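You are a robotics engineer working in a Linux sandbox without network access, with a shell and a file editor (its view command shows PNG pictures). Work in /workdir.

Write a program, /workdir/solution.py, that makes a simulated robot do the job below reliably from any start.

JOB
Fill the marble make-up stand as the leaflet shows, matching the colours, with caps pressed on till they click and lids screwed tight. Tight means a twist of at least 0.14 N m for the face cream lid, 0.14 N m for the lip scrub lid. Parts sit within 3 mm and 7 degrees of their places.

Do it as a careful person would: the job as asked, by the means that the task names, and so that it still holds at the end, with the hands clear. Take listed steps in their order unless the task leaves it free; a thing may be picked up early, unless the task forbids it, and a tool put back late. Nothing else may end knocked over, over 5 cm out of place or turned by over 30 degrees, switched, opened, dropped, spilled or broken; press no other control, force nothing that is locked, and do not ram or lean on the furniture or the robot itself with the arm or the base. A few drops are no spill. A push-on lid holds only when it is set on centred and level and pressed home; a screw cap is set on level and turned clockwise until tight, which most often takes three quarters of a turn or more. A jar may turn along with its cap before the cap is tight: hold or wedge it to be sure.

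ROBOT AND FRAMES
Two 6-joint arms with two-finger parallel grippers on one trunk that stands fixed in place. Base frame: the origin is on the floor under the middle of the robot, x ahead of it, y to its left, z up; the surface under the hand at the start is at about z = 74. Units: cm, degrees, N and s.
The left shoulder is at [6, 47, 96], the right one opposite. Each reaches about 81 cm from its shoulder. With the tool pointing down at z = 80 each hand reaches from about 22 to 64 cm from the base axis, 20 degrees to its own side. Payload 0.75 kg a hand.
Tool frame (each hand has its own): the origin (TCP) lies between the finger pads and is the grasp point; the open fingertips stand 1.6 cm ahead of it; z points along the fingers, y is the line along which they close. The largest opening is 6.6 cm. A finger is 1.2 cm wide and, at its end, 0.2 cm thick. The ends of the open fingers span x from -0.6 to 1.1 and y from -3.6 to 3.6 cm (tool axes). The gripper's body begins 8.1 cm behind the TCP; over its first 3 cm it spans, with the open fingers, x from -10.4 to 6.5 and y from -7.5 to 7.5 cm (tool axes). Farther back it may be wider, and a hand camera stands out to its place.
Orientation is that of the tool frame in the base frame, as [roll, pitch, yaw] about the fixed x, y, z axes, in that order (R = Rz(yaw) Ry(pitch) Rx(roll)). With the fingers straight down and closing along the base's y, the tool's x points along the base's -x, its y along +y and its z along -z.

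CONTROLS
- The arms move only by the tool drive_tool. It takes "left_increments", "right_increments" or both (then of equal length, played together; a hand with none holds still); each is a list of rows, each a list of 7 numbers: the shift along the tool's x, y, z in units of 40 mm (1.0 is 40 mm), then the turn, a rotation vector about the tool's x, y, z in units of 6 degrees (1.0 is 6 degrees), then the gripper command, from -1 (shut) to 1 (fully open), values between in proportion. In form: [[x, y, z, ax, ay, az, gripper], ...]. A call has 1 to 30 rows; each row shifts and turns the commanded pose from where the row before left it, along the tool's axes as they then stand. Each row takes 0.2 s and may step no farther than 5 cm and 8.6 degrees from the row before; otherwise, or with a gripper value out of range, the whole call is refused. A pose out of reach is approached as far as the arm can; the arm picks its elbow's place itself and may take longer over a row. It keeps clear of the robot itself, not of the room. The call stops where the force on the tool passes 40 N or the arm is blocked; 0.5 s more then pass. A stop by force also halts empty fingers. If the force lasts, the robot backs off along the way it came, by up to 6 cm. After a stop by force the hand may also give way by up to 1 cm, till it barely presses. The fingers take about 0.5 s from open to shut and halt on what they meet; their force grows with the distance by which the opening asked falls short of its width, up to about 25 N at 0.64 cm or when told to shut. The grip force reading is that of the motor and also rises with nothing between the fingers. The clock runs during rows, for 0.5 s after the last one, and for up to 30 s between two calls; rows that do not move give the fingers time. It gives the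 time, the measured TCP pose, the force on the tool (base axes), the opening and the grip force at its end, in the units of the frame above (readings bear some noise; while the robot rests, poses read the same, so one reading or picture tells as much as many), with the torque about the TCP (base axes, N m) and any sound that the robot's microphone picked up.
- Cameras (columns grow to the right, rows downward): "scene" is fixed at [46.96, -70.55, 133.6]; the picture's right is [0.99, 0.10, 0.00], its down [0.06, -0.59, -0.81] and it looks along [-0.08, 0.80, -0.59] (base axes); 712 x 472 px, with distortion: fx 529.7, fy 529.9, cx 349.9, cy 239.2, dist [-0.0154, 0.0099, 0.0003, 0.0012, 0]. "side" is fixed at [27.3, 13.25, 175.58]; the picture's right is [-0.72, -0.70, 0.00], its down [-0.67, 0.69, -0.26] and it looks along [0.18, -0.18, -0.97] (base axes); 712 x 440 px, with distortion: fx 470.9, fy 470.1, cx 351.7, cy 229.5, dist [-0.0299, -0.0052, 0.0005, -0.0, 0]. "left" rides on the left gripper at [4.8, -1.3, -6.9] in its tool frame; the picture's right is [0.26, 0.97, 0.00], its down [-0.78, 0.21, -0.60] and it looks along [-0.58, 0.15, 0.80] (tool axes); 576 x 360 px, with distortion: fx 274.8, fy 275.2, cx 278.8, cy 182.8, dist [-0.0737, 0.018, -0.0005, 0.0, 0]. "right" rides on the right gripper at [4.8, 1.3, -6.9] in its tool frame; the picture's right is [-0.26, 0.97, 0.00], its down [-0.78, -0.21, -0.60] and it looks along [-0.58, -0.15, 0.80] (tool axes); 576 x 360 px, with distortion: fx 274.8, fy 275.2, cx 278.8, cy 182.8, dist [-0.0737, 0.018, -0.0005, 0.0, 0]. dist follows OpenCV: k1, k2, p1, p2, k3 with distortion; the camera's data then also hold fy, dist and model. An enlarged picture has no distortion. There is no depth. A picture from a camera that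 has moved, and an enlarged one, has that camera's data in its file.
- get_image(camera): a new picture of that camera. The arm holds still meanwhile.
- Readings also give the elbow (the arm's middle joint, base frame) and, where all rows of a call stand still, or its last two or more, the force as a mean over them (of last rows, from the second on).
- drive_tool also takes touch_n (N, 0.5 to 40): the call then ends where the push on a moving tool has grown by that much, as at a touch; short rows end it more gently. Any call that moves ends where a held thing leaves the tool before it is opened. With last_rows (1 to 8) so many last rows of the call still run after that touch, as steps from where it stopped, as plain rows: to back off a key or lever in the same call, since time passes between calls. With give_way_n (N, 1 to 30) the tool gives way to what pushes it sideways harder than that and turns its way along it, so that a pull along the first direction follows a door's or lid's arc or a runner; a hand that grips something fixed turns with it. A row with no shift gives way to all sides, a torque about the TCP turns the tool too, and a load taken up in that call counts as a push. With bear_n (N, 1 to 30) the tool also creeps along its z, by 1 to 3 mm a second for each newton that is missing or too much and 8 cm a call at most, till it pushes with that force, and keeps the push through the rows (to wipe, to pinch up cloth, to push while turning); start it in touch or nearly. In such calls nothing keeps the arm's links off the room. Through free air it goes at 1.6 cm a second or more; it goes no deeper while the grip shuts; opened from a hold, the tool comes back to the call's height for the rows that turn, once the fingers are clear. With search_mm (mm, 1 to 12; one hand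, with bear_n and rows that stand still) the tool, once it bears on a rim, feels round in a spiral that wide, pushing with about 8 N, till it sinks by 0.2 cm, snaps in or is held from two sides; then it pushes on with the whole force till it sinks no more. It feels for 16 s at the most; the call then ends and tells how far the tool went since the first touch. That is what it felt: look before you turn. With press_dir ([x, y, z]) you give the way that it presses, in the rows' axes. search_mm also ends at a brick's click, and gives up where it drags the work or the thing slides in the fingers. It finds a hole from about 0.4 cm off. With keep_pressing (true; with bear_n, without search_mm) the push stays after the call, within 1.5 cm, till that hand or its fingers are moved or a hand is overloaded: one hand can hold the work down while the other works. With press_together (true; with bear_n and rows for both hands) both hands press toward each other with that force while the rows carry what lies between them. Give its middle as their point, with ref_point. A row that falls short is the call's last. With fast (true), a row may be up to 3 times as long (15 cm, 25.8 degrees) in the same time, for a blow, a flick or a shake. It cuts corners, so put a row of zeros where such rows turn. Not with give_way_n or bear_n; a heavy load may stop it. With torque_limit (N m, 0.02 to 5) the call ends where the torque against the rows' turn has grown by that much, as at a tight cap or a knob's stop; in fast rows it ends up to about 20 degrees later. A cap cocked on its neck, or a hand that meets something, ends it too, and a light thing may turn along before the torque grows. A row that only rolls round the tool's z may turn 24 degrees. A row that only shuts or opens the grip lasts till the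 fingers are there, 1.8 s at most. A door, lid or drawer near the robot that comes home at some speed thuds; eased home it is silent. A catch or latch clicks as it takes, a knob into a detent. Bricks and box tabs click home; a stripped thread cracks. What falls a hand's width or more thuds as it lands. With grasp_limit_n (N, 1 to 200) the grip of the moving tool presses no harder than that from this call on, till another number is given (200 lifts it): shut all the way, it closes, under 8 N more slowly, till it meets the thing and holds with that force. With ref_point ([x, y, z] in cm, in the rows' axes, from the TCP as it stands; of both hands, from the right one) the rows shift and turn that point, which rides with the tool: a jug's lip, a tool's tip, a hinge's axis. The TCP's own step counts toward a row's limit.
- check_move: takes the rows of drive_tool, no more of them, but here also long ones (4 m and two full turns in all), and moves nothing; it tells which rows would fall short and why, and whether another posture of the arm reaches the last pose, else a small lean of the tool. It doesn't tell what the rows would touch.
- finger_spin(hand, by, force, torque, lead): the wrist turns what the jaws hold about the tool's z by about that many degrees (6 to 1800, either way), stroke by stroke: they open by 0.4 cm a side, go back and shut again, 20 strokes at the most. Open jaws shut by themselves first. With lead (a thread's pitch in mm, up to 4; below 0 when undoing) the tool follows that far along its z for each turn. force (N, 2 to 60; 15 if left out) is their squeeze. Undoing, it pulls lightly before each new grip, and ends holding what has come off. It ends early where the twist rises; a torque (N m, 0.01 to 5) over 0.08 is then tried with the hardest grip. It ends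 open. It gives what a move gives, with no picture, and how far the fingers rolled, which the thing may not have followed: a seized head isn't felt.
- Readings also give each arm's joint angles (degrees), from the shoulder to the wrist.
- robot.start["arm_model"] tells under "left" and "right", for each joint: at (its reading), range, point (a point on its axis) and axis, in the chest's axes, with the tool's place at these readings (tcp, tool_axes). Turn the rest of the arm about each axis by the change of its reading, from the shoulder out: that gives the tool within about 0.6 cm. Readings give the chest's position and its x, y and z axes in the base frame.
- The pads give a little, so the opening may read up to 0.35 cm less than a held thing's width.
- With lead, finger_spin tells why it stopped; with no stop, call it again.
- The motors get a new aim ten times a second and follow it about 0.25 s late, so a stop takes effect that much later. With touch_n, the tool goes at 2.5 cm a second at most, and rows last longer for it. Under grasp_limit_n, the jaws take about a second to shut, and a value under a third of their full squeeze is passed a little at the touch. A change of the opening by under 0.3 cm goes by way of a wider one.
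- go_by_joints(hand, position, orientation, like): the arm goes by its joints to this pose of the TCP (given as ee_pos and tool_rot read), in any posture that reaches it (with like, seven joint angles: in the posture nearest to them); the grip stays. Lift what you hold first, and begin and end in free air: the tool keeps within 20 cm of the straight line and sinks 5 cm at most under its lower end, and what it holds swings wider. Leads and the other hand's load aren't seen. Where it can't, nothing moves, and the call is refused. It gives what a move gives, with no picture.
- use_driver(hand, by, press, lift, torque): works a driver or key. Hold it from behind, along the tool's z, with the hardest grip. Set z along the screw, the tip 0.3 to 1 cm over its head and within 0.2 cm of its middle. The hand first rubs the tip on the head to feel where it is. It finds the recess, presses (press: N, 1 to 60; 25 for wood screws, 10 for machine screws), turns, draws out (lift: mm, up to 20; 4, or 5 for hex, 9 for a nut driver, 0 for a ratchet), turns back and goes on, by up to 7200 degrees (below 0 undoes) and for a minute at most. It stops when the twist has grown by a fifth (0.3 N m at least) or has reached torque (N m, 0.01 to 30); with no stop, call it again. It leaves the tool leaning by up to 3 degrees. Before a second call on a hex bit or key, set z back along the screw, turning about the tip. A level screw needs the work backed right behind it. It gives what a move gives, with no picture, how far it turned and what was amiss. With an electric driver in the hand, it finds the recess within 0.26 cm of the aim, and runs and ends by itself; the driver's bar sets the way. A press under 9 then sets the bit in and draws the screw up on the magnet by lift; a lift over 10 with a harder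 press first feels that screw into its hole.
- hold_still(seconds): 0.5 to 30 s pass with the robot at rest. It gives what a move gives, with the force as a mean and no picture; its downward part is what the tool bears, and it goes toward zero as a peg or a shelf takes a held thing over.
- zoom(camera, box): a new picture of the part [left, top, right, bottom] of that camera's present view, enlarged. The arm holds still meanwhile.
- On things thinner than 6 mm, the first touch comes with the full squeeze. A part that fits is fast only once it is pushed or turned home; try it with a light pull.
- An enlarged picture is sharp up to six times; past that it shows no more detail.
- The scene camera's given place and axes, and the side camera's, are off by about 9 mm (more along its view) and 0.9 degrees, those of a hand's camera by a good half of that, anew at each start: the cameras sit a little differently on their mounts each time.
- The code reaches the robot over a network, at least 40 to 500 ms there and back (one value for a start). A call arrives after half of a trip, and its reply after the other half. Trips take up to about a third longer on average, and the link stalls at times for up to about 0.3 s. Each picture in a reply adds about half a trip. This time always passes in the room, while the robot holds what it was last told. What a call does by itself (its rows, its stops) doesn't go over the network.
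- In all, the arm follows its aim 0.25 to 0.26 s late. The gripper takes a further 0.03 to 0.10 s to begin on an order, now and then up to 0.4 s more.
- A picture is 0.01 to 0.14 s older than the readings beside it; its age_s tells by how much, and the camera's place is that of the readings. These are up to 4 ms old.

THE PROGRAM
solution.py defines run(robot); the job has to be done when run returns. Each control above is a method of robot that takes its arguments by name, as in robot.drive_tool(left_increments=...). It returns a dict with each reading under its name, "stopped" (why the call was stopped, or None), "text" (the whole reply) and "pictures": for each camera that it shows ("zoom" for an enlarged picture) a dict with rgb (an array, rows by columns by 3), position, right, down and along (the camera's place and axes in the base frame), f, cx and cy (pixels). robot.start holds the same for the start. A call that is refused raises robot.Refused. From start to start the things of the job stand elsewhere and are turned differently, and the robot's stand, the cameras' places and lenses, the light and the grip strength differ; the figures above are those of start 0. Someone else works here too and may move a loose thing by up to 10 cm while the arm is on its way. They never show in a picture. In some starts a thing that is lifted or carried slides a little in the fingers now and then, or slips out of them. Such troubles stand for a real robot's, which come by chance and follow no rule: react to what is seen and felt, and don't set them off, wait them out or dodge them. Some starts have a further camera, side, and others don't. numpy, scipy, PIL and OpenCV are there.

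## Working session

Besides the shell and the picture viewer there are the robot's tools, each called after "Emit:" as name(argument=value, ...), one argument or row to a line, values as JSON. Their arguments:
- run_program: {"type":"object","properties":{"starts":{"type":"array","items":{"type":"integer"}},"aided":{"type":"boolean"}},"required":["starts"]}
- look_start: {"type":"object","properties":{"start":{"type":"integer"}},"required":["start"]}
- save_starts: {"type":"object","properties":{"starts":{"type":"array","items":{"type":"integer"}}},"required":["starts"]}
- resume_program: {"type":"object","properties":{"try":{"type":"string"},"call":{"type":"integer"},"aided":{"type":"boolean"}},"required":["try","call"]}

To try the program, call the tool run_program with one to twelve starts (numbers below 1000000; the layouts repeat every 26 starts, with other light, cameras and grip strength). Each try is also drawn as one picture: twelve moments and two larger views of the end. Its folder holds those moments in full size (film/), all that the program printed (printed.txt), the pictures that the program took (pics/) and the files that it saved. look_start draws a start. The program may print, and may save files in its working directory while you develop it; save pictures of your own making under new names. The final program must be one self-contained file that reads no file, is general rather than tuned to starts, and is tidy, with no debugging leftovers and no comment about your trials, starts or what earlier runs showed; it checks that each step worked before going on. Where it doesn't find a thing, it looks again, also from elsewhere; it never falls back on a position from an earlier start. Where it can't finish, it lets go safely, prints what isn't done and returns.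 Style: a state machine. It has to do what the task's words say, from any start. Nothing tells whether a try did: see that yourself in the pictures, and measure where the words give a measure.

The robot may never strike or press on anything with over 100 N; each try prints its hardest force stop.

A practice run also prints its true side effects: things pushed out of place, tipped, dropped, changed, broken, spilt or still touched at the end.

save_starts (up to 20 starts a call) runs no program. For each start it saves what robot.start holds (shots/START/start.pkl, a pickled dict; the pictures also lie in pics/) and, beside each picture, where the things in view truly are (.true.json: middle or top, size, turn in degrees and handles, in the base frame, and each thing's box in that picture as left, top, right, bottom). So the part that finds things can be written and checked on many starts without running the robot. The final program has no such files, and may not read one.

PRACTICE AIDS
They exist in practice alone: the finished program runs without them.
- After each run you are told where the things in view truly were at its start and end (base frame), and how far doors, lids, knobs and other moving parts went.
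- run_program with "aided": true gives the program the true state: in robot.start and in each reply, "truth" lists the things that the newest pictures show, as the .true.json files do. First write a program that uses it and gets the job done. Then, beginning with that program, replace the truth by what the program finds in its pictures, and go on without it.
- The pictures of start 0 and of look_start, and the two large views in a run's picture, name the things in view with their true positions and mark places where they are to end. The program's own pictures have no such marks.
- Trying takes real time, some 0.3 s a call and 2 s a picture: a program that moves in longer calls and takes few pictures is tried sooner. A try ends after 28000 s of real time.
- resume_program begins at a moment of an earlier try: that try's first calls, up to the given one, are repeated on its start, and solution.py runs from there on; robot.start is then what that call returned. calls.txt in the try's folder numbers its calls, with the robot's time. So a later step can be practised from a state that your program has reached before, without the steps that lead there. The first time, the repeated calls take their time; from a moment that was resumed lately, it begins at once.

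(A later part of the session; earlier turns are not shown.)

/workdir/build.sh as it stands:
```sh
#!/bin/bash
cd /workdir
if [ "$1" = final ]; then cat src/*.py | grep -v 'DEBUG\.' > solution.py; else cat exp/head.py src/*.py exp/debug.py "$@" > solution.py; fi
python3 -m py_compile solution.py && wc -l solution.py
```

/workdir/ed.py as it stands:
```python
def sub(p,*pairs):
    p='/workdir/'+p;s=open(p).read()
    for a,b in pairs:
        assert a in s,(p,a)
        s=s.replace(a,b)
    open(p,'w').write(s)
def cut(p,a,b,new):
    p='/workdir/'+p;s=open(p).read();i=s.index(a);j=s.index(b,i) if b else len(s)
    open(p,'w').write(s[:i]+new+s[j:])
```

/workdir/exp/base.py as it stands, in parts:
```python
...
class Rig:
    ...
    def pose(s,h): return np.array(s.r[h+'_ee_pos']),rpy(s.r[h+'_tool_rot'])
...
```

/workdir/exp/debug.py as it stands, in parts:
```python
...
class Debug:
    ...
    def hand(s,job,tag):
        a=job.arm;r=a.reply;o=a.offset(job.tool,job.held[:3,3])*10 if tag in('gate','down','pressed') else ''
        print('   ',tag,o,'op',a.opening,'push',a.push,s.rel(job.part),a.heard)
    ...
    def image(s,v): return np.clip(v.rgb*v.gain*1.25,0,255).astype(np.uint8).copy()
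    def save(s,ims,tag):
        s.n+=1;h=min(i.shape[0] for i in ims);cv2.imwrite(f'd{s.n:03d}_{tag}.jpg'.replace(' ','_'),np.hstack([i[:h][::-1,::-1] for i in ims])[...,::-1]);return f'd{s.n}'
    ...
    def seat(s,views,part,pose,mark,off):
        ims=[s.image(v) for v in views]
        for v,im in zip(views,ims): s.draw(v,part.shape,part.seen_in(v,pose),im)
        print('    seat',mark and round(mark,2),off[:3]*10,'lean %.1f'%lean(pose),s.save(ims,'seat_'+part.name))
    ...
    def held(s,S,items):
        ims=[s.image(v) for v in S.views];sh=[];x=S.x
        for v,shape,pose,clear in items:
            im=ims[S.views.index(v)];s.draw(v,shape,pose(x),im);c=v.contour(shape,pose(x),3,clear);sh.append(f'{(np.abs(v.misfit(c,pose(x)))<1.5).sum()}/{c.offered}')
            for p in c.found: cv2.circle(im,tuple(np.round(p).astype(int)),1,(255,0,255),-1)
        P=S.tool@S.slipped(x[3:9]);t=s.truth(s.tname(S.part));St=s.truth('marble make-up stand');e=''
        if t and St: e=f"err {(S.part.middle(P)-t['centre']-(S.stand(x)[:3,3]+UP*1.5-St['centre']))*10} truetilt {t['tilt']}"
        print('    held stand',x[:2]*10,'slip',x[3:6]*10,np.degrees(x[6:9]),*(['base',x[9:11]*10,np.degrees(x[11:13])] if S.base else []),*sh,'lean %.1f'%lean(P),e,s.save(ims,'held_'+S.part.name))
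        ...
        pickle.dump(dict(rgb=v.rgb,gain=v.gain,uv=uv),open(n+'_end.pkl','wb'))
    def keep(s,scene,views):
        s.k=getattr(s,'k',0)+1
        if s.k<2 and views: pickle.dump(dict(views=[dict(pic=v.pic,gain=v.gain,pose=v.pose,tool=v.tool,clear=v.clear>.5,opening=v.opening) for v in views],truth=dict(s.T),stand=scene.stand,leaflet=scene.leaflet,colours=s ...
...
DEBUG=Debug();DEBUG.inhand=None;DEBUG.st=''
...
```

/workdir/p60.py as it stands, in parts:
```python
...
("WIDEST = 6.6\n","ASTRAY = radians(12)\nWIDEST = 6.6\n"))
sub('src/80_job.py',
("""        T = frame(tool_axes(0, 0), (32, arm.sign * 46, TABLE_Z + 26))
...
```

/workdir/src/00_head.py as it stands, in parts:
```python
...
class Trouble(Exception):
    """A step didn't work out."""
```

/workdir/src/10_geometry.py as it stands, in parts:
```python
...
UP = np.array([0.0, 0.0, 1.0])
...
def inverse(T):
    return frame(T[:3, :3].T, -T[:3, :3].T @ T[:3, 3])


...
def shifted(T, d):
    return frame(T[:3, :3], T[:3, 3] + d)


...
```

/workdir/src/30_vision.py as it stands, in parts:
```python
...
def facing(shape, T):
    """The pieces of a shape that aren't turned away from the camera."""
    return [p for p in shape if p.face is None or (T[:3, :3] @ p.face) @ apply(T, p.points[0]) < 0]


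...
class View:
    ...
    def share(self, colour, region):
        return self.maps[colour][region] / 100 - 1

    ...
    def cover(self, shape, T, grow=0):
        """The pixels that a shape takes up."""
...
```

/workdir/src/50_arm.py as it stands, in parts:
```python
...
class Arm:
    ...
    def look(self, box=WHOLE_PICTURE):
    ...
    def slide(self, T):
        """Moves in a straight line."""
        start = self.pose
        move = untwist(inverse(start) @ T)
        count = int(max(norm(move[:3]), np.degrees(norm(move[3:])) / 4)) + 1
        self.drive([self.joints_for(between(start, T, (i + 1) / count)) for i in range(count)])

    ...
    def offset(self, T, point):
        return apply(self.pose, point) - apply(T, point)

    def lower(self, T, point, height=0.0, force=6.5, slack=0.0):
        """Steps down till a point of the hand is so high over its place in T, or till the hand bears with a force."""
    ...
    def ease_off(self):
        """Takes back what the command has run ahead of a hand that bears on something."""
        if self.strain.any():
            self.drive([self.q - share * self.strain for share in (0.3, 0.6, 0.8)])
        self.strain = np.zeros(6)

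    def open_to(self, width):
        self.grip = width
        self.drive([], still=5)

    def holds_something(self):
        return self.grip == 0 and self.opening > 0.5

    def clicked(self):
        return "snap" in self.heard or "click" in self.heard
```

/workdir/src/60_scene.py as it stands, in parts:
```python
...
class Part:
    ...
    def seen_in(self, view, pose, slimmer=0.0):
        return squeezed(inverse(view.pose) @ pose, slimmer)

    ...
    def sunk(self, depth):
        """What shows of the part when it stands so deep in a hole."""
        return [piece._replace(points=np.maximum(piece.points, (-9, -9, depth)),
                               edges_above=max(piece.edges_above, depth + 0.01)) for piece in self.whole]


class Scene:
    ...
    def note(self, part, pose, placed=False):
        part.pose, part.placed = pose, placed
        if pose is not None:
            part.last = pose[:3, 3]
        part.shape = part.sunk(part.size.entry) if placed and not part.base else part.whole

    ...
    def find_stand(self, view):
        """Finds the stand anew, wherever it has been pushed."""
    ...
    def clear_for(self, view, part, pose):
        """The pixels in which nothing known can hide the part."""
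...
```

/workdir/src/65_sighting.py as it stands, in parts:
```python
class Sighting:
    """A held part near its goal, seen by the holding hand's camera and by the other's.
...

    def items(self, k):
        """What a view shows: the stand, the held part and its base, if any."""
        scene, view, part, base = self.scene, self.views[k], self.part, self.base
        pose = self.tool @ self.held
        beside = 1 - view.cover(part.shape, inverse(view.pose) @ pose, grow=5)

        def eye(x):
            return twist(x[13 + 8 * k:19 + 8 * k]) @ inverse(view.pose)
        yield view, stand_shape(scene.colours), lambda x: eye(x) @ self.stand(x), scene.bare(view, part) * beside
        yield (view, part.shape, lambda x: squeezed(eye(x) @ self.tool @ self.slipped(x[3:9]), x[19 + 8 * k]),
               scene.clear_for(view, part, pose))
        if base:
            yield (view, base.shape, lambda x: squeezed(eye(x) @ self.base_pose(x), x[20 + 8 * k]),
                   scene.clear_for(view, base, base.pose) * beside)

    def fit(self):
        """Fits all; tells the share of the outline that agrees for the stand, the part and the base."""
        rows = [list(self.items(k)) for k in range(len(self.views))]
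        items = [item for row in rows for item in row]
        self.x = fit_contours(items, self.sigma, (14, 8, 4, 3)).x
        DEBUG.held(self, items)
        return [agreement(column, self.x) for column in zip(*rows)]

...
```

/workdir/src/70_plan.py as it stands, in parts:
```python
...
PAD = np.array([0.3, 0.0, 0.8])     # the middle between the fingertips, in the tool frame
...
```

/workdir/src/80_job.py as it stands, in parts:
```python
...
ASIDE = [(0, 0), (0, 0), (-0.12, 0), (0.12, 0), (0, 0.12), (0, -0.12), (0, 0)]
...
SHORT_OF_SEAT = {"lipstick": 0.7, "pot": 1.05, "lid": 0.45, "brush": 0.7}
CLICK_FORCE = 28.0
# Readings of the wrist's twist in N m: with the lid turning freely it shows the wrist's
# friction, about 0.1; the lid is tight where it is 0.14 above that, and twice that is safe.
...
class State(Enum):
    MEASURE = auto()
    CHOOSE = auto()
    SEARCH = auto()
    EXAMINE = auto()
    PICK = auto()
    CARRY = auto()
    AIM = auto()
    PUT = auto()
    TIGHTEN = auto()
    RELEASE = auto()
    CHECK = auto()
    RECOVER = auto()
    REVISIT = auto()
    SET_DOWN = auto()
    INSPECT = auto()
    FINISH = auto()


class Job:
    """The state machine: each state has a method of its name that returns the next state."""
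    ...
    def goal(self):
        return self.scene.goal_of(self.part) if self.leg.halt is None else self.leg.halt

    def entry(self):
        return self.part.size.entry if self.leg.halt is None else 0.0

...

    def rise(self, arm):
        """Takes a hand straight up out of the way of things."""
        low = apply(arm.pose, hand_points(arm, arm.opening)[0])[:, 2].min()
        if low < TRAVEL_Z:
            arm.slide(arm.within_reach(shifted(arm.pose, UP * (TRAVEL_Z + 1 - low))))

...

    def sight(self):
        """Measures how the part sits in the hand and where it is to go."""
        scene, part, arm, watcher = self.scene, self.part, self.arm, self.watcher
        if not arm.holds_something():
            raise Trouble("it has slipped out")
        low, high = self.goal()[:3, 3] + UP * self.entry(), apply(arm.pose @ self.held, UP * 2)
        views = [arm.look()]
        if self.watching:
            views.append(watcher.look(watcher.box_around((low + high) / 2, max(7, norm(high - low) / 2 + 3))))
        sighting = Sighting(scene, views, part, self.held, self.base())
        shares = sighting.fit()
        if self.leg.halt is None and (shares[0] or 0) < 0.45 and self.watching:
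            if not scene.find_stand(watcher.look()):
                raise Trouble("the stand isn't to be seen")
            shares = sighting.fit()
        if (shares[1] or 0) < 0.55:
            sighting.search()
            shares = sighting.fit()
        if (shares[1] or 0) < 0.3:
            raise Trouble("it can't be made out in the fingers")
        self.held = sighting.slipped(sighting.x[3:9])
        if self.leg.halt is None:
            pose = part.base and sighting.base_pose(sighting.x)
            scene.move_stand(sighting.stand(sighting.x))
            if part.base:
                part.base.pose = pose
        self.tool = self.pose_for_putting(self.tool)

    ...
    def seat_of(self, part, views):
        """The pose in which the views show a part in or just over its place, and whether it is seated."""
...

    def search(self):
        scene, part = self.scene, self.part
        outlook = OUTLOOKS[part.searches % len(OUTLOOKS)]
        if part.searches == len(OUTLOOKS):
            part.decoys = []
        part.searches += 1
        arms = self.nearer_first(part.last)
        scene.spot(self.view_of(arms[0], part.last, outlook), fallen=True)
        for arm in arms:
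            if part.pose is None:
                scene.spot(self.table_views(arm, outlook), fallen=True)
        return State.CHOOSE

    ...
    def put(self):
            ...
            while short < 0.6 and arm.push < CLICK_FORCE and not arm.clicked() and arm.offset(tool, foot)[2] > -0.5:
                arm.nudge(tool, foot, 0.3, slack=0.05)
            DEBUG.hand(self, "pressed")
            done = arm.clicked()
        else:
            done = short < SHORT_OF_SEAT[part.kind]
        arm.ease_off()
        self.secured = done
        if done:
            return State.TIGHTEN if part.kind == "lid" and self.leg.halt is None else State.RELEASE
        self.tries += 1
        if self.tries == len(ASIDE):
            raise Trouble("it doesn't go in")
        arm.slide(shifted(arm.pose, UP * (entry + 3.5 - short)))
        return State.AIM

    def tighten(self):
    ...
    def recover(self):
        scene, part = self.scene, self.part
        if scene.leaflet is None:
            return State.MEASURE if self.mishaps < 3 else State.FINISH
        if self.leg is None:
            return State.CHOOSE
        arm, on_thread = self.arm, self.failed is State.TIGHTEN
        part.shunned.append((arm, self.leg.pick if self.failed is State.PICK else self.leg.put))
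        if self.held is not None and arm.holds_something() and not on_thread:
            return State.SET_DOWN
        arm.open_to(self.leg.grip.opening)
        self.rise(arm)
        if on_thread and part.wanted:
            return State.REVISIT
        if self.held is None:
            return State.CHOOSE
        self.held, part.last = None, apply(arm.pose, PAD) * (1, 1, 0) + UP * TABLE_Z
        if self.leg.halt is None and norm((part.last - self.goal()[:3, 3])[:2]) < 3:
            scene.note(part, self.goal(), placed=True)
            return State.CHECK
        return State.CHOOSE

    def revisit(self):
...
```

```bash
cd /workdir && python3 - <<'E'
from ed import *
sub('src/80_job.py',
("""CLICK_FORCE = 28.0
""","""TUG_LIFT = 0.8      # a pot lifted by this much is still in its pocket
CLICK_FORCE = 28.0
"""),
("""    PUT = auto()
""","""    PUT = auto()
    TUG = auto()
    BACK_OFF = auto()
"""),
('''    def sight(self):
        """Measures how the part sits in the hand and where it is to go."""
        scene, part, arm, watcher = self.scene, self.part, self.arm, self.watcher
        if not arm.holds_something():
''','''    def sighting(self):
        """Takes pictures of the held part and its goal."""
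        arm, watcher = self.arm, self.watcher
        if not arm.holds_something():
'''),
('''        sighting = Sighting(scene, views, part, self.held, self.base())
        shares = sighting.fit()
        if self.leg.halt is None and (shares[0] or 0) < 0.45 and self.watching:
            if not scene.find_stand(watcher.look()):
''','''        return Sighting(self.scene, views, self.part, self.held, self.base())

    def sight(self):
        """Measures how the part sits in the hand and where it is to go."""
        scene, part, sighting = self.scene, self.part, self.sighting()
        shares = sighting.fit()
        if self.leg.halt is None and (shares[0] or 0) < 0.45 and self.watching:
            if not scene.find_stand(self.watcher.look()):
'''),
('''        if done:
            return State.TIGHTEN if part.kind == "lid" and self.leg.halt is None else State.RELEASE
        self.tries += 1
        if self.tries == len(ASIDE):
            raise Trouble("it doesn't go in")
        arm.slide(shifted(arm.pose, UP * (entry + 3.5 - short)))
        return State.AIM
''','''        if self.screwing():
            return State.TIGHTEN if done else State.TUG
        return State.RELEASE if done else State.BACK_OFF

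    def tug(self):
        """Lifts a lid a little: where its pot comes along, it has caught on the thread after all."""
        arm, down = self.arm, self.arm.pose
        for _ in range(3):
            missing = TUG_LIFT - arm.offset(down, PAD)[2]
            if missing > 0.2:
                arm.slide(shifted(arm.pose, UP * missing))
        DEBUG.hand(self, "tugged")
        if not self.sighting().base_has_risen(arm.offset(down, PAD)[2]):
            return State.BACK_OFF
        arm.lower(down, PAD, -0.6, slack=0.1)
        arm.ease_off()
        arm.open_to(self.leg.grip.opening)
        return State.TIGHTEN

    def back_off(self):
        arm = self.arm
        self.tries += 1
        if self.tries == len(ASIDE):
            raise Trouble("it doesn't go in")
        short = arm.offset(self.tool, self.held[:3, 3])[2]
        arm.slide(shifted(arm.pose, UP * (self.entry() + 3.5 - short)))
        return State.AIM
'''),
('''    def rise(self, arm):
''','''    def screwing(self):
        return self.part.kind == "lid" and self.leg.halt is None

    def rise(self, arm):
'''),
('''        if self.held is not None and arm.holds_something() and not on_thread:
            return State.SET_DOWN
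''','''        if self.failed is State.PUT and part.kind == "cap" and arm.clicked():
            self.secured = True
            return State.RELEASE
        if self.held is not None and arm.holds_something() and not on_thread:
            return State.SET_DOWN
'''),
('''        if self.leg.halt is None and norm((part.last - self.goal()[:3, 3])[:2]) < 3:
            scene.note(part, self.goal(), placed=True)
            return State.CHECK
        return State.CHOOSE
''','''        if self.leg.halt is not None or norm((part.last - self.goal()[:3, 3])[:2]) > 3:
            return State.CHOOSE
        if self.screwing():
            return State.REVISIT
        scene.note(part, self.goal(), placed=True)
        return State.CHECK
'''),
('''            return State.TIGHTEN
        if not self.seat_of(self.part.base, views)[1]:
''','''            return State.TIGHTEN
        self.scene.note(self.part, pose)
        if not self.seat_of(self.part.base, views)[1]:
'''),
)
sub('src/65_sighting.py',
('''    def search(self):
''','''    def base_has_risen(self, rise):
        """Whether the base's colour shows where it would when lifted by so much, rather than in its seat."""
        base, vote = self.base, 0.0
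        for view in self.views:
            patches = []
            for z in (0, rise):
                T = base.seen_in(view, shifted(base.pose, UP * z))
                shape = facing(base.sunk(base.size.entry - z), T)
                printed = [piece for piece in shape if piece.colour != base.colour]
                patches.append(view.cover(shape, T) * (1.0 - view.cover(printed, T)))
            clear = self.scene.clear_for(view, base, base.pose) * self.beside(view)
            vote += np.sum((patches[1] - patches[0]) * clear * (2 * view.share(base.colour, np.s_[:]) - 1))
            DEBUG.risen(view, rise, patches, clear, vote)
        return vote > 0

    def search(self):
'''),
('''    def items(self, k):
''','''    def beside(self, view):
        """The pixels that the held part doesn't hide."""
        return 1 - view.cover(self.part.shape, inverse(view.pose) @ self.tool @ self.held, grow=5)

    def items(self, k):
'''),
('''        pose = self.tool @ self.held
        beside = 1 - view.cover(part.shape, inverse(view.pose) @ pose, grow=5)
''','''        pose, beside = self.tool @ self.held, self.beside(view)
'''))
sub('exp/debug.py',('''    def keep(s,scene,views):''','''    def risen(s,v,rise,patches,clear,vote):
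        im=s.image(v);o=im.copy();d=(patches[1]-patches[0])*clear;o[d>0]=(0,255,0);o[d<0]=(255,0,0)
        print('    risen %.2f'%rise,'plus',(d>0).sum(),'minus',(d<0).sum(),'vote %.0f'%vote,s.save([im,(im*.65+o*.35).astype(np.uint8)],'risen'))
    def keep(s,scene,views):'''))
E
cat > exp/e25.py <<'E'

_measure=Job.measure
def _m(self):
    s=_measure(self)
    for p in self.scene.parts:
        if p.kind not in('pot','lid'): p.troubles=99
    return s
Job.measure=_m
SHORT_OF_SEAT['lid']=-5
_put=Job.put
_A=list(ASIDE)
def _p(self):
    ASIDE[:]=_A
    if self.part.kind=='lid':
        a=np.random.default_rng(int(abs(self.arm.pose[0,3])*1e4)).uniform(0,7);ASIDE[0]=(.45*np.cos(a),.45*np.sin(a))
    return _put(self)
Job.put=_p
E
./build.sh exp/e25.py
```

```text
2377 solution.py
```

Emit:
run_program(
  starts=[138,52,53,59],
  aided=true,
)

```text
start 138: the program ran to its end; ended at 1047 s after 708 calls; force stops 0; side effects: none; picture: runs/030_start138/film.png
truly, at the start (base frame, cm): marble make-up stand middle [56.1, 5.9, 75.5], turned -101.0 degrees; red lipstick middle [39.8, 21.2, 77.2], turned -106.0 degrees; orange lipstick middle [48.1, 35.4, 77.2], turned -76.0 degrees; pink lipstick middle [39.7, 16.7, 77.2], turned -91.0 degrees; purple lipstick middle [43.2, 26.1, 77.2], turned -114.0 degrees; brown lipstick middle [54.8, 35.6, 77.2], turned -100.0 degrees; face cream pot middle [59.4, -19.0, 75.8], turned -73.0 degrees; lip scrub pot middle [61.1, 29.1, 75.8], turned -118.0 degrees; powder brush middle [67.6, -17.3, 78.1], turned -55.0 degrees; red lipstick cap middle [43.1, -8.6, 75.9], turned -122.0 degrees; orange lipstick cap middle [43.5, -14.1, 75.9], turned -61.0 degrees; pink lipstick cap middle [42.4, -26.3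, 75.9], turned -115.0 degrees; purple lipstick cap middle [52.6, -22.0, 75.9], turned -91.0 degrees; brown lipstick cap middle [59.5, -12.7, 75.9], turned -115.0 degrees; face cream lid middle [67.5, 34.1, 74.7], turned -91.0 degrees; lip scrub lid middle [62.9, -28.6, 74.7], turned -78.0 degrees
truly, at the end (base frame, cm): marble make-up stand middle [56.1, 5.9, 75.5], turned -101.0 degrees; red lipstick middle [39.8, 21.2, 77.2], turned -106.0 degrees; orange lipstick middle [48.1, 35.4, 77.2], turned -76.0 degrees; pink lipstick middle [39.7, 16.7, 77.2], turned -91.0 degrees; purple lipstick middle [43.2, 26.1, 77.2], turned -114.0 degrees; brown lipstick middle [54.8, 35.6, 77.2], turned -100.0 degrees; face cream pot middle [54.4, 13.9, 77.6], turned -13.0 degrees; lip scrub pot middle [51.5, -0.8, 77.6], turned 167.0 degrees; powder brush middle [67.6, -17.3, 78.1], turned -55.0 degrees; red lipstick cap middle [43.1, -8.6, 75.9], turned -122.0 degrees; orange lipstick cap middle [43.5, -14.1, 75.9], turned -61.0 degrees; pink lipstick cap middle [42.4, -26.3, 75.9], turned -115.0 degrees; purple lipstick cap middle [52.6, -22.0, 75.9], turned -91.0 degrees; brown lipstick cap middle [59.5, -12.7, 75.9], turned -115.0 degrees; face cream lid middle [54.4, 13.9, 79.4], turned 152.0 degrees; lip scrub lid middle [51.5, -0.8, 79.4], turned -144.0 degrees

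start 52: the program ran to its end; ended at 681 s after 403 calls; force stops 0; side effects: none; picture: runs/030_start52/film.png
truly, at the start (base frame, cm): marble make-up stand middle [52.9, 6.0, 75.5], turned -91.0 degrees; red lipstick middle [51.1, 24.5, 77.2], turned -82.0 degrees; orange lipstick middle [45.8, 38.1, 77.2], turned -74.0 degrees; pink lipstick middle [46.2, 25.5, 77.2], turned -76.0 degrees; purple lipstick middle [51.9, 34.8, 77.2], turned -117.0 degrees; brown lipstick middle [38.4, 29.7, 77.2], turned -88.0 degrees; face cream pot middle [67.5, -19.4, 75.8], turned -56.0 degrees; lip scrub pot middle [60.6, 29.3, 75.8], turned -83.0 degrees; powder brush middle [59.7, -17.6, 78.1], turned -110.0 degrees; red lipstick cap middle [61.2, -24.9, 75.9], turned -61.0 degrees; orange lipstick cap middle [42.8, -17.0, 75.9], turned -65.0 degrees; pink lipstick cap middle [43.9, -26.5, 75.9], turned -105.0 degrees; purple lipstick cap middle [37.2, -16.3, 75.9], turned -104.0 degrees; brown lipstick cap middle [49.4, -10.9, 75.9], turned -71.0 degrees; face cream lid middle [57.4, 36.7, 74.7], turned -109.0 degrees; lip scrub lid middle [55.1, -27.7, 74.7], turned -83.0 degrees
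truly, at the end (base frame, cm): marble make-up stand middle [52.9, 6.0, 75.5], turned -91.0 degrees; red lipstick middle [51.1, 24.5, 77.2], turned -82.0 degrees; orange lipstick middle [45.8, 38.1, 77.2], turned -74.0 degrees; pink lipstick middle [46.2, 25.5, 77.2], turned -76.0 degrees; purple lipstick middle [51.9, 34.8, 77.2], turned -117.0 degrees; brown lipstick middle [38.4, 29.7, 77.2], turned -88.0 degrees; face cream pot middle [67.5, -19.4, 75.8], turned -56.0 degrees; lip scrub pot middle [49.5, -1.5, 77.6], turned 178.0 degrees; powder brush middle [59.7, -17.6, 78.1], turned -110.0 degrees; red lipstick cap middle [61.2, -24.9, 75.9], turned -61.0 degrees; orange lipstick cap middle [42.8, -17.0, 75.9], turned -65.0 degrees; pink lipstick cap middle [43.9, -26.5, 75.9], turned -105.0 degrees; purple lipstick cap middle [37.2, -16.3, 75.9], turned -104.0 degrees; brown lipstick cap middle [49.4, -10.9, 75.9], turned -71.0 degrees; face cream lid middle [57.4, 36.7, 74.7], turned -109.0 degrees; lip scrub lid middle [49.5, -1.5, 79.4], turned -177.0 degrees

start 53: the program ran to its end; ended at 1217 s after 773 calls; force stops 0; side effects: none; picture: runs/030_start53/film.png
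truly, at the start (base frame, cm): marble make-up stand middle [53.4, 6.4, 75.5], turned -96.0 degrees; red lipstick middle [50.3, 24.2, 77.2], turned -84.0 degrees; orange lipstick middle [36.5, 36.0, 77.2], turned -80.0 degrees; pink lipstick middle [46.5, 26.6, 77.2], turned -94.0 degrees; purple lipstick middle [55.5, 27.8, 77.2], turned -111.0 degrees; brown lipstick middle [36.0, 30.4, 77.2], turned -90.0 degrees; face cream pot middle [59.5, -18.3, 75.8], turned -85.0 degrees; lip scrub pot middle [61.2, 27.6, 75.8], turned -71.0 degrees; powder brush middle [65.3, -16.4, 78.1], turned -78.0 degrees; red lipstick cap middle [54.7, -22.4, 75.9], turned -97.0 degrees; orange lipstick cap middle [41.4, -15.6, 75.9], turned -62.0 degrees; pink lipstick cap middle [36.4, -17.2, 75.9], turned -85.0 degrees; purple lipstick cap middle [42.1, -22.3, 75.9], turned -70.0 degrees; brown lipstick cap middle [48.4, -15.7, 75.9], turned -84.0 degrees; face cream lid middle [61.6, 40.0, 74.7], turned -87.0 degrees; lip scrub lid middle [57.8, -30.6, 74.7], turned -89.0 degrees
truly, at the end (base frame, cm): marble make-up stand middle [53.5, 6.4, 75.5], turned -96.0 degrees; red lipstick middle [50.3, 24.2, 77.2], turned -84.0 degrees; orange lipstick middle [36.5, 36.0, 77.2], turned -80.0 degrees; pink lipstick middle [46.5, 26.6, 77.2], turned -94.0 degrees; purple lipstick middle [55.5, 27.8, 77.2], turned -111.0 degrees; brown lipstick middle [36.0, 30.4, 77.2], turned -90.0 degrees; face cream pot middle [51.1, 14.2, 77.6], turned -8.0 degrees; lip scrub pot middle [49.5, -0.7, 77.6], turned 173.0 degrees; powder brush middle [65.3, -16.4, 78.1], turned -78.0 degrees; red lipstick cap middle [54.7, -22.4, 75.9], turned -97.0 degrees; orange lipstick cap middle [41.4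, -15.6, 75.9], turned -62.0 degrees; pink lipstick cap middle [36.4, -17.2, 75.9], turned -85.0 degrees; purple lipstick cap middle [42.1, -22.3, 75.9], turned -70.0 degrees; brown lipstick cap middle [48.4, -15.7, 75.9], turned -84.0 degrees; face cream lid middle [51.1, 14.2, 79.4], turned 153.0 degrees; lip scrub lid middle [49.5, -0.7, 79.4], turned -174.0 degrees

start 59: the program ran to its end; ended at 1290 s after 800 calls; force stops 0; side effects: none; picture: runs/030_start59/film.png
truly, at the start (base frame, cm): marble make-up stand middle [57.2, 8.0, 75.5], turned -84.0 degrees; red lipstick middle [51.9, 25.7, 77.2], turned -98.0 degrees; orange lipstick middle [39.8, 36.9, 77.2], turned -95.0 degrees; pink lipstick middle [56.6, 27.1, 77.2], turned -67.0 degrees; purple lipstick middle [43.6, 25.2, 77.2], turned -104.0 degrees; brown lipstick middle [44.5, 20.8, 77.2], turned -64.0 degrees; face cream pot middle [59.5, -14.1, 75.8], turned -44.0 degrees; lip scrub pot middle [63.5, 27.6, 75.8], turned -125.0 degrees; powder brush middle [68.1, -16.2, 78.1], turned -92.0 degrees; red lipstick cap middle [53.4, -23.0, 75.9], turned -71.0 degrees; orange lipstick cap middle [37.2, -12.7, 75.9], turned -122.0 degrees; pink lipstick cap middle [51.2, -28.8, 75.9], turned -87.0 degrees; purple lipstick cap middle [34.2, -8.7, 75.9], turned -92.0 degrees; brown lipstick cap middle [42.6, -14.4, 75.9], turned -122.0 degrees; face cream lid middle [53.6, 37.8, 74.7], turned -122.0 degrees; lip scrub lid middle [57.7, -30.0, 74.7], turned -88.0 degrees
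truly, at the end (base frame, cm): marble make-up stand middle [57.2, 7.9, 75.5], turned -84.0 degrees; red lipstick middle [51.9, 25.7, 77.2], turned -98.0 degrees; orange lipstick middle [39.8, 36.9, 77.2], turned -95.0 degrees; pink lipstick middle [56.6, 27.1, 77.2], turned -67.0 degrees; purple lipstick middle [43.6, 25.2, 77.2], turned -104.0 degrees; brown lipstick middle [44.5, 20.8, 77.2], turned -64.0 degrees; face cream pot middle [53.3, 15.1, 77.6], turned 4.0 degrees; lip scrub pot middle [54.8, 0.2, 77.6], turned -86.0 degrees; powder brush middle [68.1, -16.2, 78.1], turned -92.0 degrees; red lipstick cap middle [53.4, -23.0, 75.9], turned -71.0 degrees; orange lipstick cap middle [37.2, -12.7, 75.9], turned -122.0 degrees; pink lipstick cap middle [51.2, -28.8, 75.9], turned -87.0 degrees; purple lipstick cap middle [34.2, -8.7, 75.9], turned -92.0 degrees; brown lipstick cap middle [42.6, -14.4, 75.9], turned -122.0 degrees; face cream lid middle [53.3, 15.1, 79.4], turned 163.0 degrees; lip scrub lid middle [54.8, 0.2, 79.4], turned 128.0 degrees
```

```bash
cd /workdir && for s in 138 52 53 59; do echo "#### $s"; grep -v "^    turn\|^    seen\|^    final\|^ *$" runs/030_start$s/printed.txt | awk '/PICK .* lid/{p=1} p||/^(==|!!|Not)/' | grep -v "shut\|away\|gate" | cut -c1-170; done
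```

```text
#### 138
== t=176.9 real=173 cpu=10 mem=329 PICK teal pot at [ 60.  -18.8  74.1] lean 0 right cost 5.9 tilt 20 grip 2.6 halt (array([37.5,  0. , 74. ]), 0)
== t=241.1 real=246 cpu=11 mem=329 PICK teal pot at [37.5  0.  74. ] lean 0 left cost 1.7 tilt 20 grip 2.6 halt None
== t=309.3 real=315 cpu=12 mem=329 PICK yellow pot at [61.5 29.2 74. ] lean 0 left cost 6.4 tilt 30 grip 2.6 halt None
== t=380.2 real=385 cpu=14 mem=329 PICK teal lid at [67.8 34.2 74. ] lean 0 left cost 2.9 tilt 20 grip 1.15 halt None
    held stand [-0.3  0.6] slip [ 0.7 -0.1 -0.2] [0.7 0.7 0.7] base [0.7 0.1] [-0.4 -0.4] 177/181 79/83 97/112 206/207 62/67 91/133 lean 0.7 err [ 0.3 -0.3 -0.2] truetilt
    held stand [ 0.1 -0.5] slip [-0.2  0.   0.2] [-0.  -0.2 -0.2] base [0.1 0.2] [ 0.2 -0.1] 96/97 76/83 62/67 226/227 55/63 79/96 lean 0.4 err [ 0.7 -0.8 -0.2] truetilt 
    down [-1.3  2.9  7.6] op 3.7 push 7.4 TRUE [54.2, 14.2, 80.2] foot 79.4 tilt 1 yaw -118.0 
    tugged  op 3.7 push -5.6 TRUE [53.9, 14.4, 80.8] foot 80.1 tilt 1 yaw -118.0 
    risen 0.63 plus 1018 minus 928 vote -1583 d23
    risen 0.63 plus 1876 minus 1449 vote -4589 d24
    held stand [0.3 0.2] slip [0.3 0.  0.4] [ 0.5 -0.3 -0.6] base [-0.1  0.3] [-0.   0.1] 102/103 74/84 52/56 230/231 60/63 89/114 lean 1.1 err [ 0.6 -0.7  0.1] truetilt 
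    down [ 0.8 -0.1  5.1] op 3.7 push 9.2 TRUE [54.4, 13.8, 79.9] foot 78.9 tilt 5 yaw -117.0 
    tugged  op 3.7 push -4.2 TRUE [54.3, 13.9, 80.7] foot 79.8 tilt 4 yaw -117.0 
    risen 0.78 plus 1385 minus 1278 vote -2605 d26
    risen 0.78 plus 2279 minus 1910 vote -6543 d27
    held stand [-0.4 -0. ] slip [0.7 0.1 1.3] [-0.4 -2.4 -1.5] base [ 0.  -0.5] [-0.1  0.1] 101/101 71/86 49/54 228/229 60/66 81/97 lean 2.6 err [ 1.2 -0.8  0.2] truetilt
    down [ 0.4 -0.   3.2] op 3.7 push 8.0 TRUE [54.4, 13.9, 79.8] foot 79.0 tilt 2 yaw -117.0 
    ~~ 477.2 TUG MOVED face cream pot [54.3, 14.0, 77.9] -> [54.3, 14.0, 78.4] tilt 2 yaw -11.0 
    tugged  op 3.7 push -9.4 TRUE [54.3, 14.0, 80.5] foot 79.7 tilt 2 yaw -117.0 
    risen 0.65 plus 1079 minus 987 vote 823 d29
    risen 0.65 plus 1921 minus 1589 vote 3193 d30
    ~~ 478.5 TUG MOVED face cream pot [54.3, 14.0, 78.4] -> [54.4, 14.0, 77.6] tilt 0 yaw -12.0 
    seat 0.95 [ 0.2  1.6 -1.9] lean 2.4 d31
== t=695.9 real=703 cpu=18 mem=329 PICK yellow lid at [ 63.6 -28.5  74.1] lean 0 right cost 2.7 tilt 25 grip 1.15 halt None
    held stand [0.6 0.9] slip [-0.5 -0.4 -0.9] [-1.   0.1  0.3] base [0.7 0.8] [-0.1 -0.1] 139/139 84/90 121/122 176/176 44/44 118/140 lean 0.6 err [ 0.6 -0.4 -0. ] truet
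    held stand [ 0.5 -0.6] slip [ 0.  -0.1  0.5] [0.2 0.  0.1] base [0.  0.2] [-0.1  0. ] 124/127 84/90 76/84 186/186 36/39 90/106 lean 0.5 err [ 1.4 -1.1 -0.7] truetilt 
    down [2.  5.6 7.6] op 3.75 push 6.7 TRUE [51.6, -0.3, 80.2] foot 79.5 tilt 0 yaw -52.0 
    tugged  op 3.75 push -5.1 TRUE [51.5, -0.5, 81.0] foot 80.2 tilt 1 yaw -52.0 
    risen 0.62 plus 1663 minus 1357 vote -2884 d37
    risen 0.62 plus 1841 minus 1543 vote -5634 d38
    held stand [0.5 0.7] slip [-0.6  0.4 -1.3] [ 0.2  1.4 -0.3] base [-0.1 -0.3] [ 0.1 -0.1] 121/124 82/90 83/91 173/173 26/40 93/119 lean 1.0 err [ 0.7 -0.3 -0.3] trueti
    down [0.7 1.2 4.1] op 3.74 push 9.4 TRUE [51.5, -0.8, 79.7] foot 79.0 tilt 0 yaw -52.0 
    ~~ 777.5 TUG MOVED lip scrub pot [51.5, -0.9, 77.7] -> [51.4, -0.8, 78.4] tilt 1 yaw 169.0 
    tugged  op 3.74 push -6.8 TRUE [51.4, -0.9, 80.5] foot 79.7 tilt 1 yaw -53.0 
    risen 0.72 plus 1883 minus 1751 vote 231 d40
    risen 0.72 plus 2111 minus 1760 vote 2493 d41
    ~~ 780.9 TUG MOVED lip scrub pot [51.5, -0.9, 78.2] -> [51.4, -0.8, 77.8] tilt 1 yaw 169.0 
    seat 0.96 [-0.2  0.5 -2. ] lean 3.2 d42
== 1008.5 INSPECT yellow lid TRUE [51.5, -0.8, 79.4] foot 78.6 tilt 0 yaw -144.0
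== 1038.7 FINISH None None
Not done: red lipstick, orange lipstick, pink lipstick, purple lipstick, brown lipstick, red cap, orange cap, pink cap, purple cap, brown cap, brush
#### 52
== t=181.9 real=181 cpu=10 mem=344 PICK yellow pot at [60.4 29.9 73.9] lean 0 left cost 6.8 tilt 10 grip 2.6 halt (array([34.5,  3. , 74. ]), 0)
== t=252.7 real=258 cpu=11 mem=344 PICK yellow pot at [34.5  3.  74. ] lean 0 right cost 3.6 tilt 25 grip 2.6 halt None
== t=326.3 real=328 cpu=13 mem=344 PICK yellow lid at [ 55.2 -27.3  73.8] lean 0 right cost 2.6 tilt 20 grip 1.15 halt None
    held stand [-0.1  0.4] slip [ 2.6 -0.2  3.5] [-0.3 -1.1  0.6] base [0.4 0.8] [-0.4  0.1] 107/107 80/90 100/107 197/197 69/69 135/141 lean 0.6 err [ 2.3 -0.1 -0.6] tru
    held stand [ 0.2 -0.2] slip [-0.  -0.1  0.4] [ 0.4 -0.3 -0.7] base [0.2 0.1] [0.1 0. ] 129/129 84/90 65/69 197/197 61/68 106/117 lean 1.3 err [ 2.1  0.2 -0.5] truetil
    down [-1.3 -1.4  7.2] op 3.7 push 6.7 TRUE [49.4, -1.7, 80.2] foot 79.5 tilt 0 yaw -86.0 
    tugged  op 3.7 push -5.8 TRUE [49.1, -1.9, 81.0] foot 80.2 tilt 1 yaw -86.0 
    risen 0.86 plus 1220 minus 909 vote -1407 d17
    risen 0.86 plus 2665 minus 2113 vote -5513 d18
    held stand [-0.2 -0. ] slip [-0.2 -0.2 -0.1] [-0.7  0.4 -0. ] base [ 0.1 -0.8] [ 0.1 -0.1] 136/136 84/90 59/62 197/198 66/68 109/124 lean 0.7 err [ 2.6  0.4 -0.8] tru
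    down [1.5 1.4 2.5] op 3.71 push 9.5 TRUE [49.6, -1.4, 79.8] foot 79.0 tilt 1 yaw -86.0 
    ~~ 412.5 TUG MOVED lip scrub pot [49.4, -1.6, 77.9] -> [49.4, -1.6, 78.3] tilt 4 yaw 179.0 
    tugged  op 3.71 push -6.9 TRUE [49.3, -1.7, 80.4] foot 79.5 tilt 4 yaw -86.0 
    risen 0.68 plus 1100 minus 918 vote -860 d20
    risen 0.68 plus 2105 minus 1739 vote 1644 d21
    seat 0.97 [-0.6 -0.1 -0.8] lean 1.6 d22
== 644.9 INSPECT yellow lid TRUE [49.5, -1.5, 79.4] foot 78.6 tilt 0 yaw -177.0
== 675.0 FINISH None None
Not done: red lipstick, orange lipstick, pink lipstick, purple lipstick, brown lipstick, red cap, orange cap, pink cap, purple cap, brown cap, teal pot, teal lid, brush
#### 53
== t=192.1 real=183 cpu=10 mem=349 PICK teal pot at [ 60.  -18.   73.9] lean 0 right cost 5.4 tilt 15 grip 2.6 halt (array([37.5,  0. , 74. ]), 0)
== t=256.7 real=254 cpu=11 mem=349 PICK teal pot at [37.5  0.  74. ] lean 0 left cost 1.7 tilt 15 grip 2.6 halt None
== t=324.6 real=320 cpu=13 mem=349 PICK yellow pot at [61.3 27.8 74. ] lean 0 left cost 7.1 tilt 10 grip 2.6 halt (array([34.5,  3. , 74. ]), 0)
== t=395.8 real=384 cpu=14 mem=349 PICK yellow pot at [34.5  3.  74. ] lean 0 right cost 3.1 tilt 25 grip 2.6 halt None
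== t=476.7 real=454 cpu=16 mem=349 PICK teal lid at [61.7 40.2 74. ] lean 0 left cost 1.4 tilt 15 grip 1.15 halt None
    held stand [-0.4 -0.2] slip [ 0.5 -0.2 -0.6] [ 0.1  0.9 -1. ] base [0.3 0.3] [-0.5 -0.2] 88/88 79/95 97/97 206/207 41/51 95/140 lean 0.9 err [0.2 0.1 0.3] truetilt 1 
    held stand [-0.  -0.2] slip [-0.  -0.   0.2] [ 0.5 -0.5 -1.4] base [0.2 0.2] [ 0.3 -0.2] 69/69 76/96 49/54 221/223 45/48 81/106 lean 1.4 err [ 0.7 -0.2 -0. ] truetilt
    down [ 6.4 -1.2  7.4] op 3.74 push 8.1 TRUE [51.6, 14.0, 80.3] foot 79.5 tilt 0 yaw -115.0 
    tugged  op 3.74 push -4.8 TRUE [51.4, 14.1, 80.9] foot 80.2 tilt 1 yaw -115.0 
    risen 0.65 plus 1230 minus 1010 vote -2096 d28
    risen 0.65 plus 2212 minus 1660 vote -5733 d29
    held stand [ 0.2 -0. ] slip [0.1 0.1 0.2] [ 0.5  1.4 -0.7] base [0.1 0. ] [0.  0.1] 72/72 76/95 70/75 216/217 45/48 83/105 lean 1.9 err [ 0.9  0.4 -0.8] truetilt 1 d3
    down [0.3 0.2 2.7] op 3.74 push 6.6 TRUE [51.1, 14.1, 79.8] foot 79.0 tilt 1 yaw -115.0 
    tugged  op 3.74 push -7.1 TRUE [50.9, 14.2, 80.4] foot 79.6 tilt 1 yaw -114.0 
    risen 0.61 plus 1125 minus 1061 vote 275 d31
    risen 0.61 plus 1857 minus 1530 vote 2345 d32
    seat 0.95 [ 0.1  0.2 -1.3] lean 2.3 d33
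== t=786.9 real=746 cpu=20 mem=349 PICK yellow lid at [ 58.3 -30.3  74. ] lean 0 right cost 2.5 tilt 20 grip 1.15 halt None
    held stand [-0.   0.5] slip [-0.6 -0.2 -0.6] [-0.6  0.6 -0.4] base [0.1 0.5] [-0.3 -0.1] 146/146 66/74 100/105 192/192 39/39 131/140 lean 1.4 err [ 1.4  0.  -0.7] tru
    held stand [ 0.3 -0.2] slip [-0.   0.   0.2] [-0.5 -0.2 -0.2] base [0.1 0.2] [-0.  0.] 153/153 69/74 64/71 186/186 40/40 90/98 lean 1.0 err [ 2.3 -0.2 -1.1] truetilt 
    down [2.  5.8 8.1] op 3.71 push 7.3 TRUE [49.7, -0.2, 80.3] foot 79.5 tilt 1 yaw -83.0 
    tugged  op 3.71 push -2.5 TRUE [49.5, -0.3, 81.1] foot 80.3 tilt 1 yaw -83.0 
    risen 0.82 plus 1813 minus 1358 vote -2691 d39
    risen 0.82 plus 2365 minus 2015 vote -6511 d40
    held stand [-0.1 -0.1] slip [ 0.  -0.1 -0. ] [-0.2 -0.2 -0.1] base [ 0.  -0.1] [-0.  -0.1] 148/150 67/75 74/80 181/182 39/40 105/121 lean 0.7 err [ 2.2 -0.3 -0.7] tru
    down [0.2 0.6 3. ] op 3.71 push 8.0 TRUE [49.5, -0.7, 79.8] foot 79.0 tilt 1 yaw -83.0 
    tugged  op 3.71 push -7.5 TRUE [49.4, -0.8, 80.6] foot 79.8 tilt 1 yaw -83.0 
    risen 0.85 plus 1485 minus 1440 vote 1457 d42
    risen 0.85 plus 2552 minus 2108 vote -2048 d43
    ~~ 873.9 BACK_OFF MOVED lip scrub pot [49.4, -0.8, 78.5] -> [49.5, -0.7, 77.6] tilt 0 yaw 175.0 
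    held stand [ 0.3 -0. ] slip [-0.1  0.1 -0.3] [-0.1  0.2  0. ] base [-0.2  0.4] [-0.  -0.1] 154/154 72/74 60/67 184/185 36/40 100/112 lean 0.5 err [ 0.7 -1.6 -2.5] tru
    down [-0.8  0.7  3.4] op 3.71 push 9.3 TRUE [49.5, -0.7, 79.8] foot 79.0 tilt 1 yaw -83.0 
    tugged  op 3.7 push -4.4 TRUE [49.2, -0.9, 80.9] foot 80.2 tilt 1 yaw -83.0 
    risen 1.14 plus 1747 minus 1986 vote -2486 d45
    risen 1.14 plus 3116 minus 2890 vote -7267 d46
    held stand [-0.2  0.2] slip [ 0.  -0.1  0.3] [-0.1 -0.9  0.3] base [ 0.4 -0.6] [0.1 0.2] 151/152 68/75 65/71 185/186 38/40 99/106 lean 0.9 err [ 1.9  0.1 -0.6] trueti
    down [0.4 0.5 3.2] op 3.7 push 7.1 TRUE [49.5, -0.7, 79.8] foot 79.0 tilt 1 yaw -83.0 
    ~~ 924.4 TUG MOVED lip scrub pot [49.5, -0.8, 77.8] -> [49.4, -0.8, 78.2] tilt 1 yaw 174.0 
    tugged  op 3.7 push -8.8 TRUE [49.4, -0.8, 80.5] foot 79.7 tilt 1 yaw -83.0 
    risen 0.68 plus 1141 minus 1110 vote -1795 d48
    risen 0.68 plus 2031 minus 1705 vote -4764 d49
    ~~ 927.3 BACK_OFF MOVED lip scrub pot [49.4, -0.8, 78.4] -> [49.5, -0.8, 77.6] tilt 0 yaw 174.0 
    held stand [-0.1 -0.2] slip [ 0.1  0.1 -0. ] [ 0.   0.1 -0.7] base [-0.   0.7] [-0.  -0.2] 149/149 69/74 65/71 184/184 39/40 108/118 lean 0.4 err [ 2.3 -0.1 -1.4] tru
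    down [-0.2  1.   2.9] op 3.7 push 8.0 TRUE [49.5, -0.7, 79.8] foot 79.0 tilt 1 yaw -83.0 
    ~~ 948.7 TUG MOVED lip scrub pot [49.4, -0.8, 77.7] -> [49.4, -0.8, 78.1] tilt 1 yaw 174.0 
    ~~ 949.6 TUG MOVED lip scrub pot [49.4, -0.8, 78.1] -> [49.4, -0.7, 78.8] tilt 1 yaw 174.0 
    tugged  op 3.7 push -5.1 TRUE [49.4, -0.7, 80.9] foot 80.2 tilt 1 yaw -83.0 
    risen 1.16 plus 1857 minus 2050 vote 1911 d51
    risen 1.16 plus 3105 minus 2966 vote 6500 d52
    ~~ 958.7 TUG MOVED lip scrub pot [49.6, -0.6, 78.7] -> [49.4, -0.8, 77.6] tilt 0 yaw 174.0 
    seat 0.97 [-0.4  0.2 -1.3] lean 1.8 d53
== 1179.3 INSPECT yellow lid TRUE [49.5, -0.7, 79.4] foot 78.6 tilt 0 yaw -174.0
== 1210.4 FINISH None None
Not done: red lipstick, orange lipstick, pink lipstick, purple lipstick, brown lipstick, red cap, orange cap, pink cap, purple cap, brown cap, brush
#### 59
== t=184.9 real=181 cpu=9 mem=348 PICK teal pot at [ 59.8 -13.7  73.9] lean 0 right cost 5.8 tilt 25 grip 2.6 halt (array([40.5,  3. , 74. ]), 0)
== t=250.7 real=255 cpu=11 mem=348 PICK teal pot at [40.5  3.  74. ] lean 0 left cost 1.8 tilt 15 grip 2.6 halt None
== t=324.6 real=327 cpu=13 mem=348 PICK yellow pot at [63.4 28.2 73.9] lean 0 left cost 11.3 tilt 10 grip 2.6 halt (array([34.5,  3. , 74. ]), 0)
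== t=392.1 real=389 cpu=14 mem=348 PICK yellow pot at [34.5  3.  74. ] lean 0 left cost 6.8 tilt 35 grip 2.6 halt None
== t=472.9 real=462 cpu=16 mem=348 PICK teal lid at [53.4 38.3 74. ] lean 0 left cost 1.3 tilt 10 grip 1.15 halt None
    held stand [ 0.6 -0.6] slip [ 0.3  0.6 -0.6] [ 0.8  1.3 -0.8] base [0.6 0.1] [-0.4 -0.3] 118/118 66/78 62/64 199/200 45/48 91/143 lean 1.5 err [ 0.   0.2 -0.7] trueti
    held stand [-0.  0.] slip [ 0.  -0.1 -0.1] [-0.5  1.2  0.9] base [0.1 0.1] [ 0.1 -0.1] 152/152 62/78 42/45 201/203 40/41 77/105 lean 0.9 err [ 0.4  0.2 -0.3] truetilt
    down [-0.5  3.1  7. ] op 3.77 push 7.4 TRUE [53.2, 15.4, 80.2] foot 79.4 tilt 1 yaw -120.0 
    tugged  op 3.77 push -5.5 TRUE [52.9, 15.6, 80.9] foot 80.1 tilt 1 yaw -120.0 
    risen 0.67 plus 614 minus 590 vote -1153 d28
    risen 0.67 plus 2223 minus 1685 vote -4766 d29
    held stand [-0.  -0.2] slip [-0.1  0.   0. ] [ 0.1 -0.2 -0.5] base [0.1 0.3] [-0.1  0.1] 155/155 64/79 39/45 198/199 43/43 79/108 lean 1.0 err [ 0.6 -0.7 -0.1] trueti
    down [ 0.4 -0.2  3.1] op 3.73 push 7.2 TRUE [53.3, 15.0, 79.8] foot 79.0 tilt 1 yaw -106.0 
    ~~ 558.3 TUG MOVED face cream pot [53.2, 15.1, 77.9] -> [53.2, 15.1, 78.3] tilt 1 yaw 6.0 
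    tugged  op 3.73 push -6.1 TRUE [53.2, 15.1, 80.4] foot 79.7 tilt 1 yaw -106.0 
    risen 0.68 plus 822 minus 756 vote 7 d31
    risen 0.68 plus 2161 minus 1681 vote 3441 d32
    seat 0.95 [-0.3  0.2 -1. ] lean 1.6 d33
== t=796.1 real=769 cpu=19 mem=348 PICK yellow lid at [ 58.1 -29.5  74. ] lean 0 right cost 5.3 tilt 35 grip 1.15 halt None
    held stand [0.7 0.1] slip [-0.2 -0.2  0.7] [-0.7  0.   0.6] base [-0.3  0.7] [-0.4  0.1] 195/196 81/87 89/94 205/205 43/47 131/140 lean 0.6 err [ 1.4 -0.4 -0.5] truet
    held stand [ 0.  -0.1] slip [-0.2 -0.1 -0.1] [-0.2  0.1 -0.6] base [-0.  0.] [0.1 0.1] 121/123 80/87 97/110 208/208 37/40 92/102 lean 0.3 err [ 1.2  0.1 -0.5] truetil
    down [5.2 2.8 7.5] op 3.79 push 7.8 TRUE [55.3, 0.4, 80.3] foot 79.5 tilt 1 yaw -140.0 
    tugged  op 3.79 push -4.7 TRUE [55.0, 0.1, 81.1] foot 80.3 tilt 1 yaw -140.0 
    risen 0.83 plus 2569 minus 2430 vote -4127 d39
    risen 0.83 plus 2648 minus 2072 vote -8349 d40
    held stand [-0.  -0.1] slip [0.2 0.1 0.1] [-0.1  0.1  0.1] base [ 0.1 -0. ] [ 0. -0.] 145/148 82/87 112/140 204/205 38/39 122/143 lean 0.7 err [ 1.8 -0.   0.2] trueti
    down [0.5 0.3 2.4] op 3.79 push 6.8 TRUE [54.8, 0.2, 79.8] foot 79.0 tilt 0 yaw -141.0 
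    ~~ 895.9 TUG MOVED lip scrub pot [54.7, 0.1, 77.7] -> [54.7, 0.1, 78.4] tilt 1 yaw -84.0 
    tugged  op 3.79 push -7.5 TRUE [54.7, 0.1, 80.5] foot 79.8 tilt 1 yaw -141.0 
    risen 0.76 plus 2552 minus 2345 vote 757 d42
    risen 0.76 plus 2173 minus 1890 vote 3825 d43
    ~~ 899.9 TUG MOVED lip scrub pot [54.8, 0.2, 78.5] -> [54.8, 0.1, 78.1] tilt 1 yaw -84.0 
    seat 0.97 [-0.   0.2 -0.8] lean 0.7 d44
== 1248.8 INSPECT yellow lid TRUE [54.8, 0.2, 79.4] foot 78.6 tilt 0 yaw 128.0
== 1281.6 FINISH None None
Not done: red lipstick, orange lipstick, pink lipstick, purple lipstick, brown lipstick, red cap, orange cap, pink cap, purple cap, brown cap, brush
```

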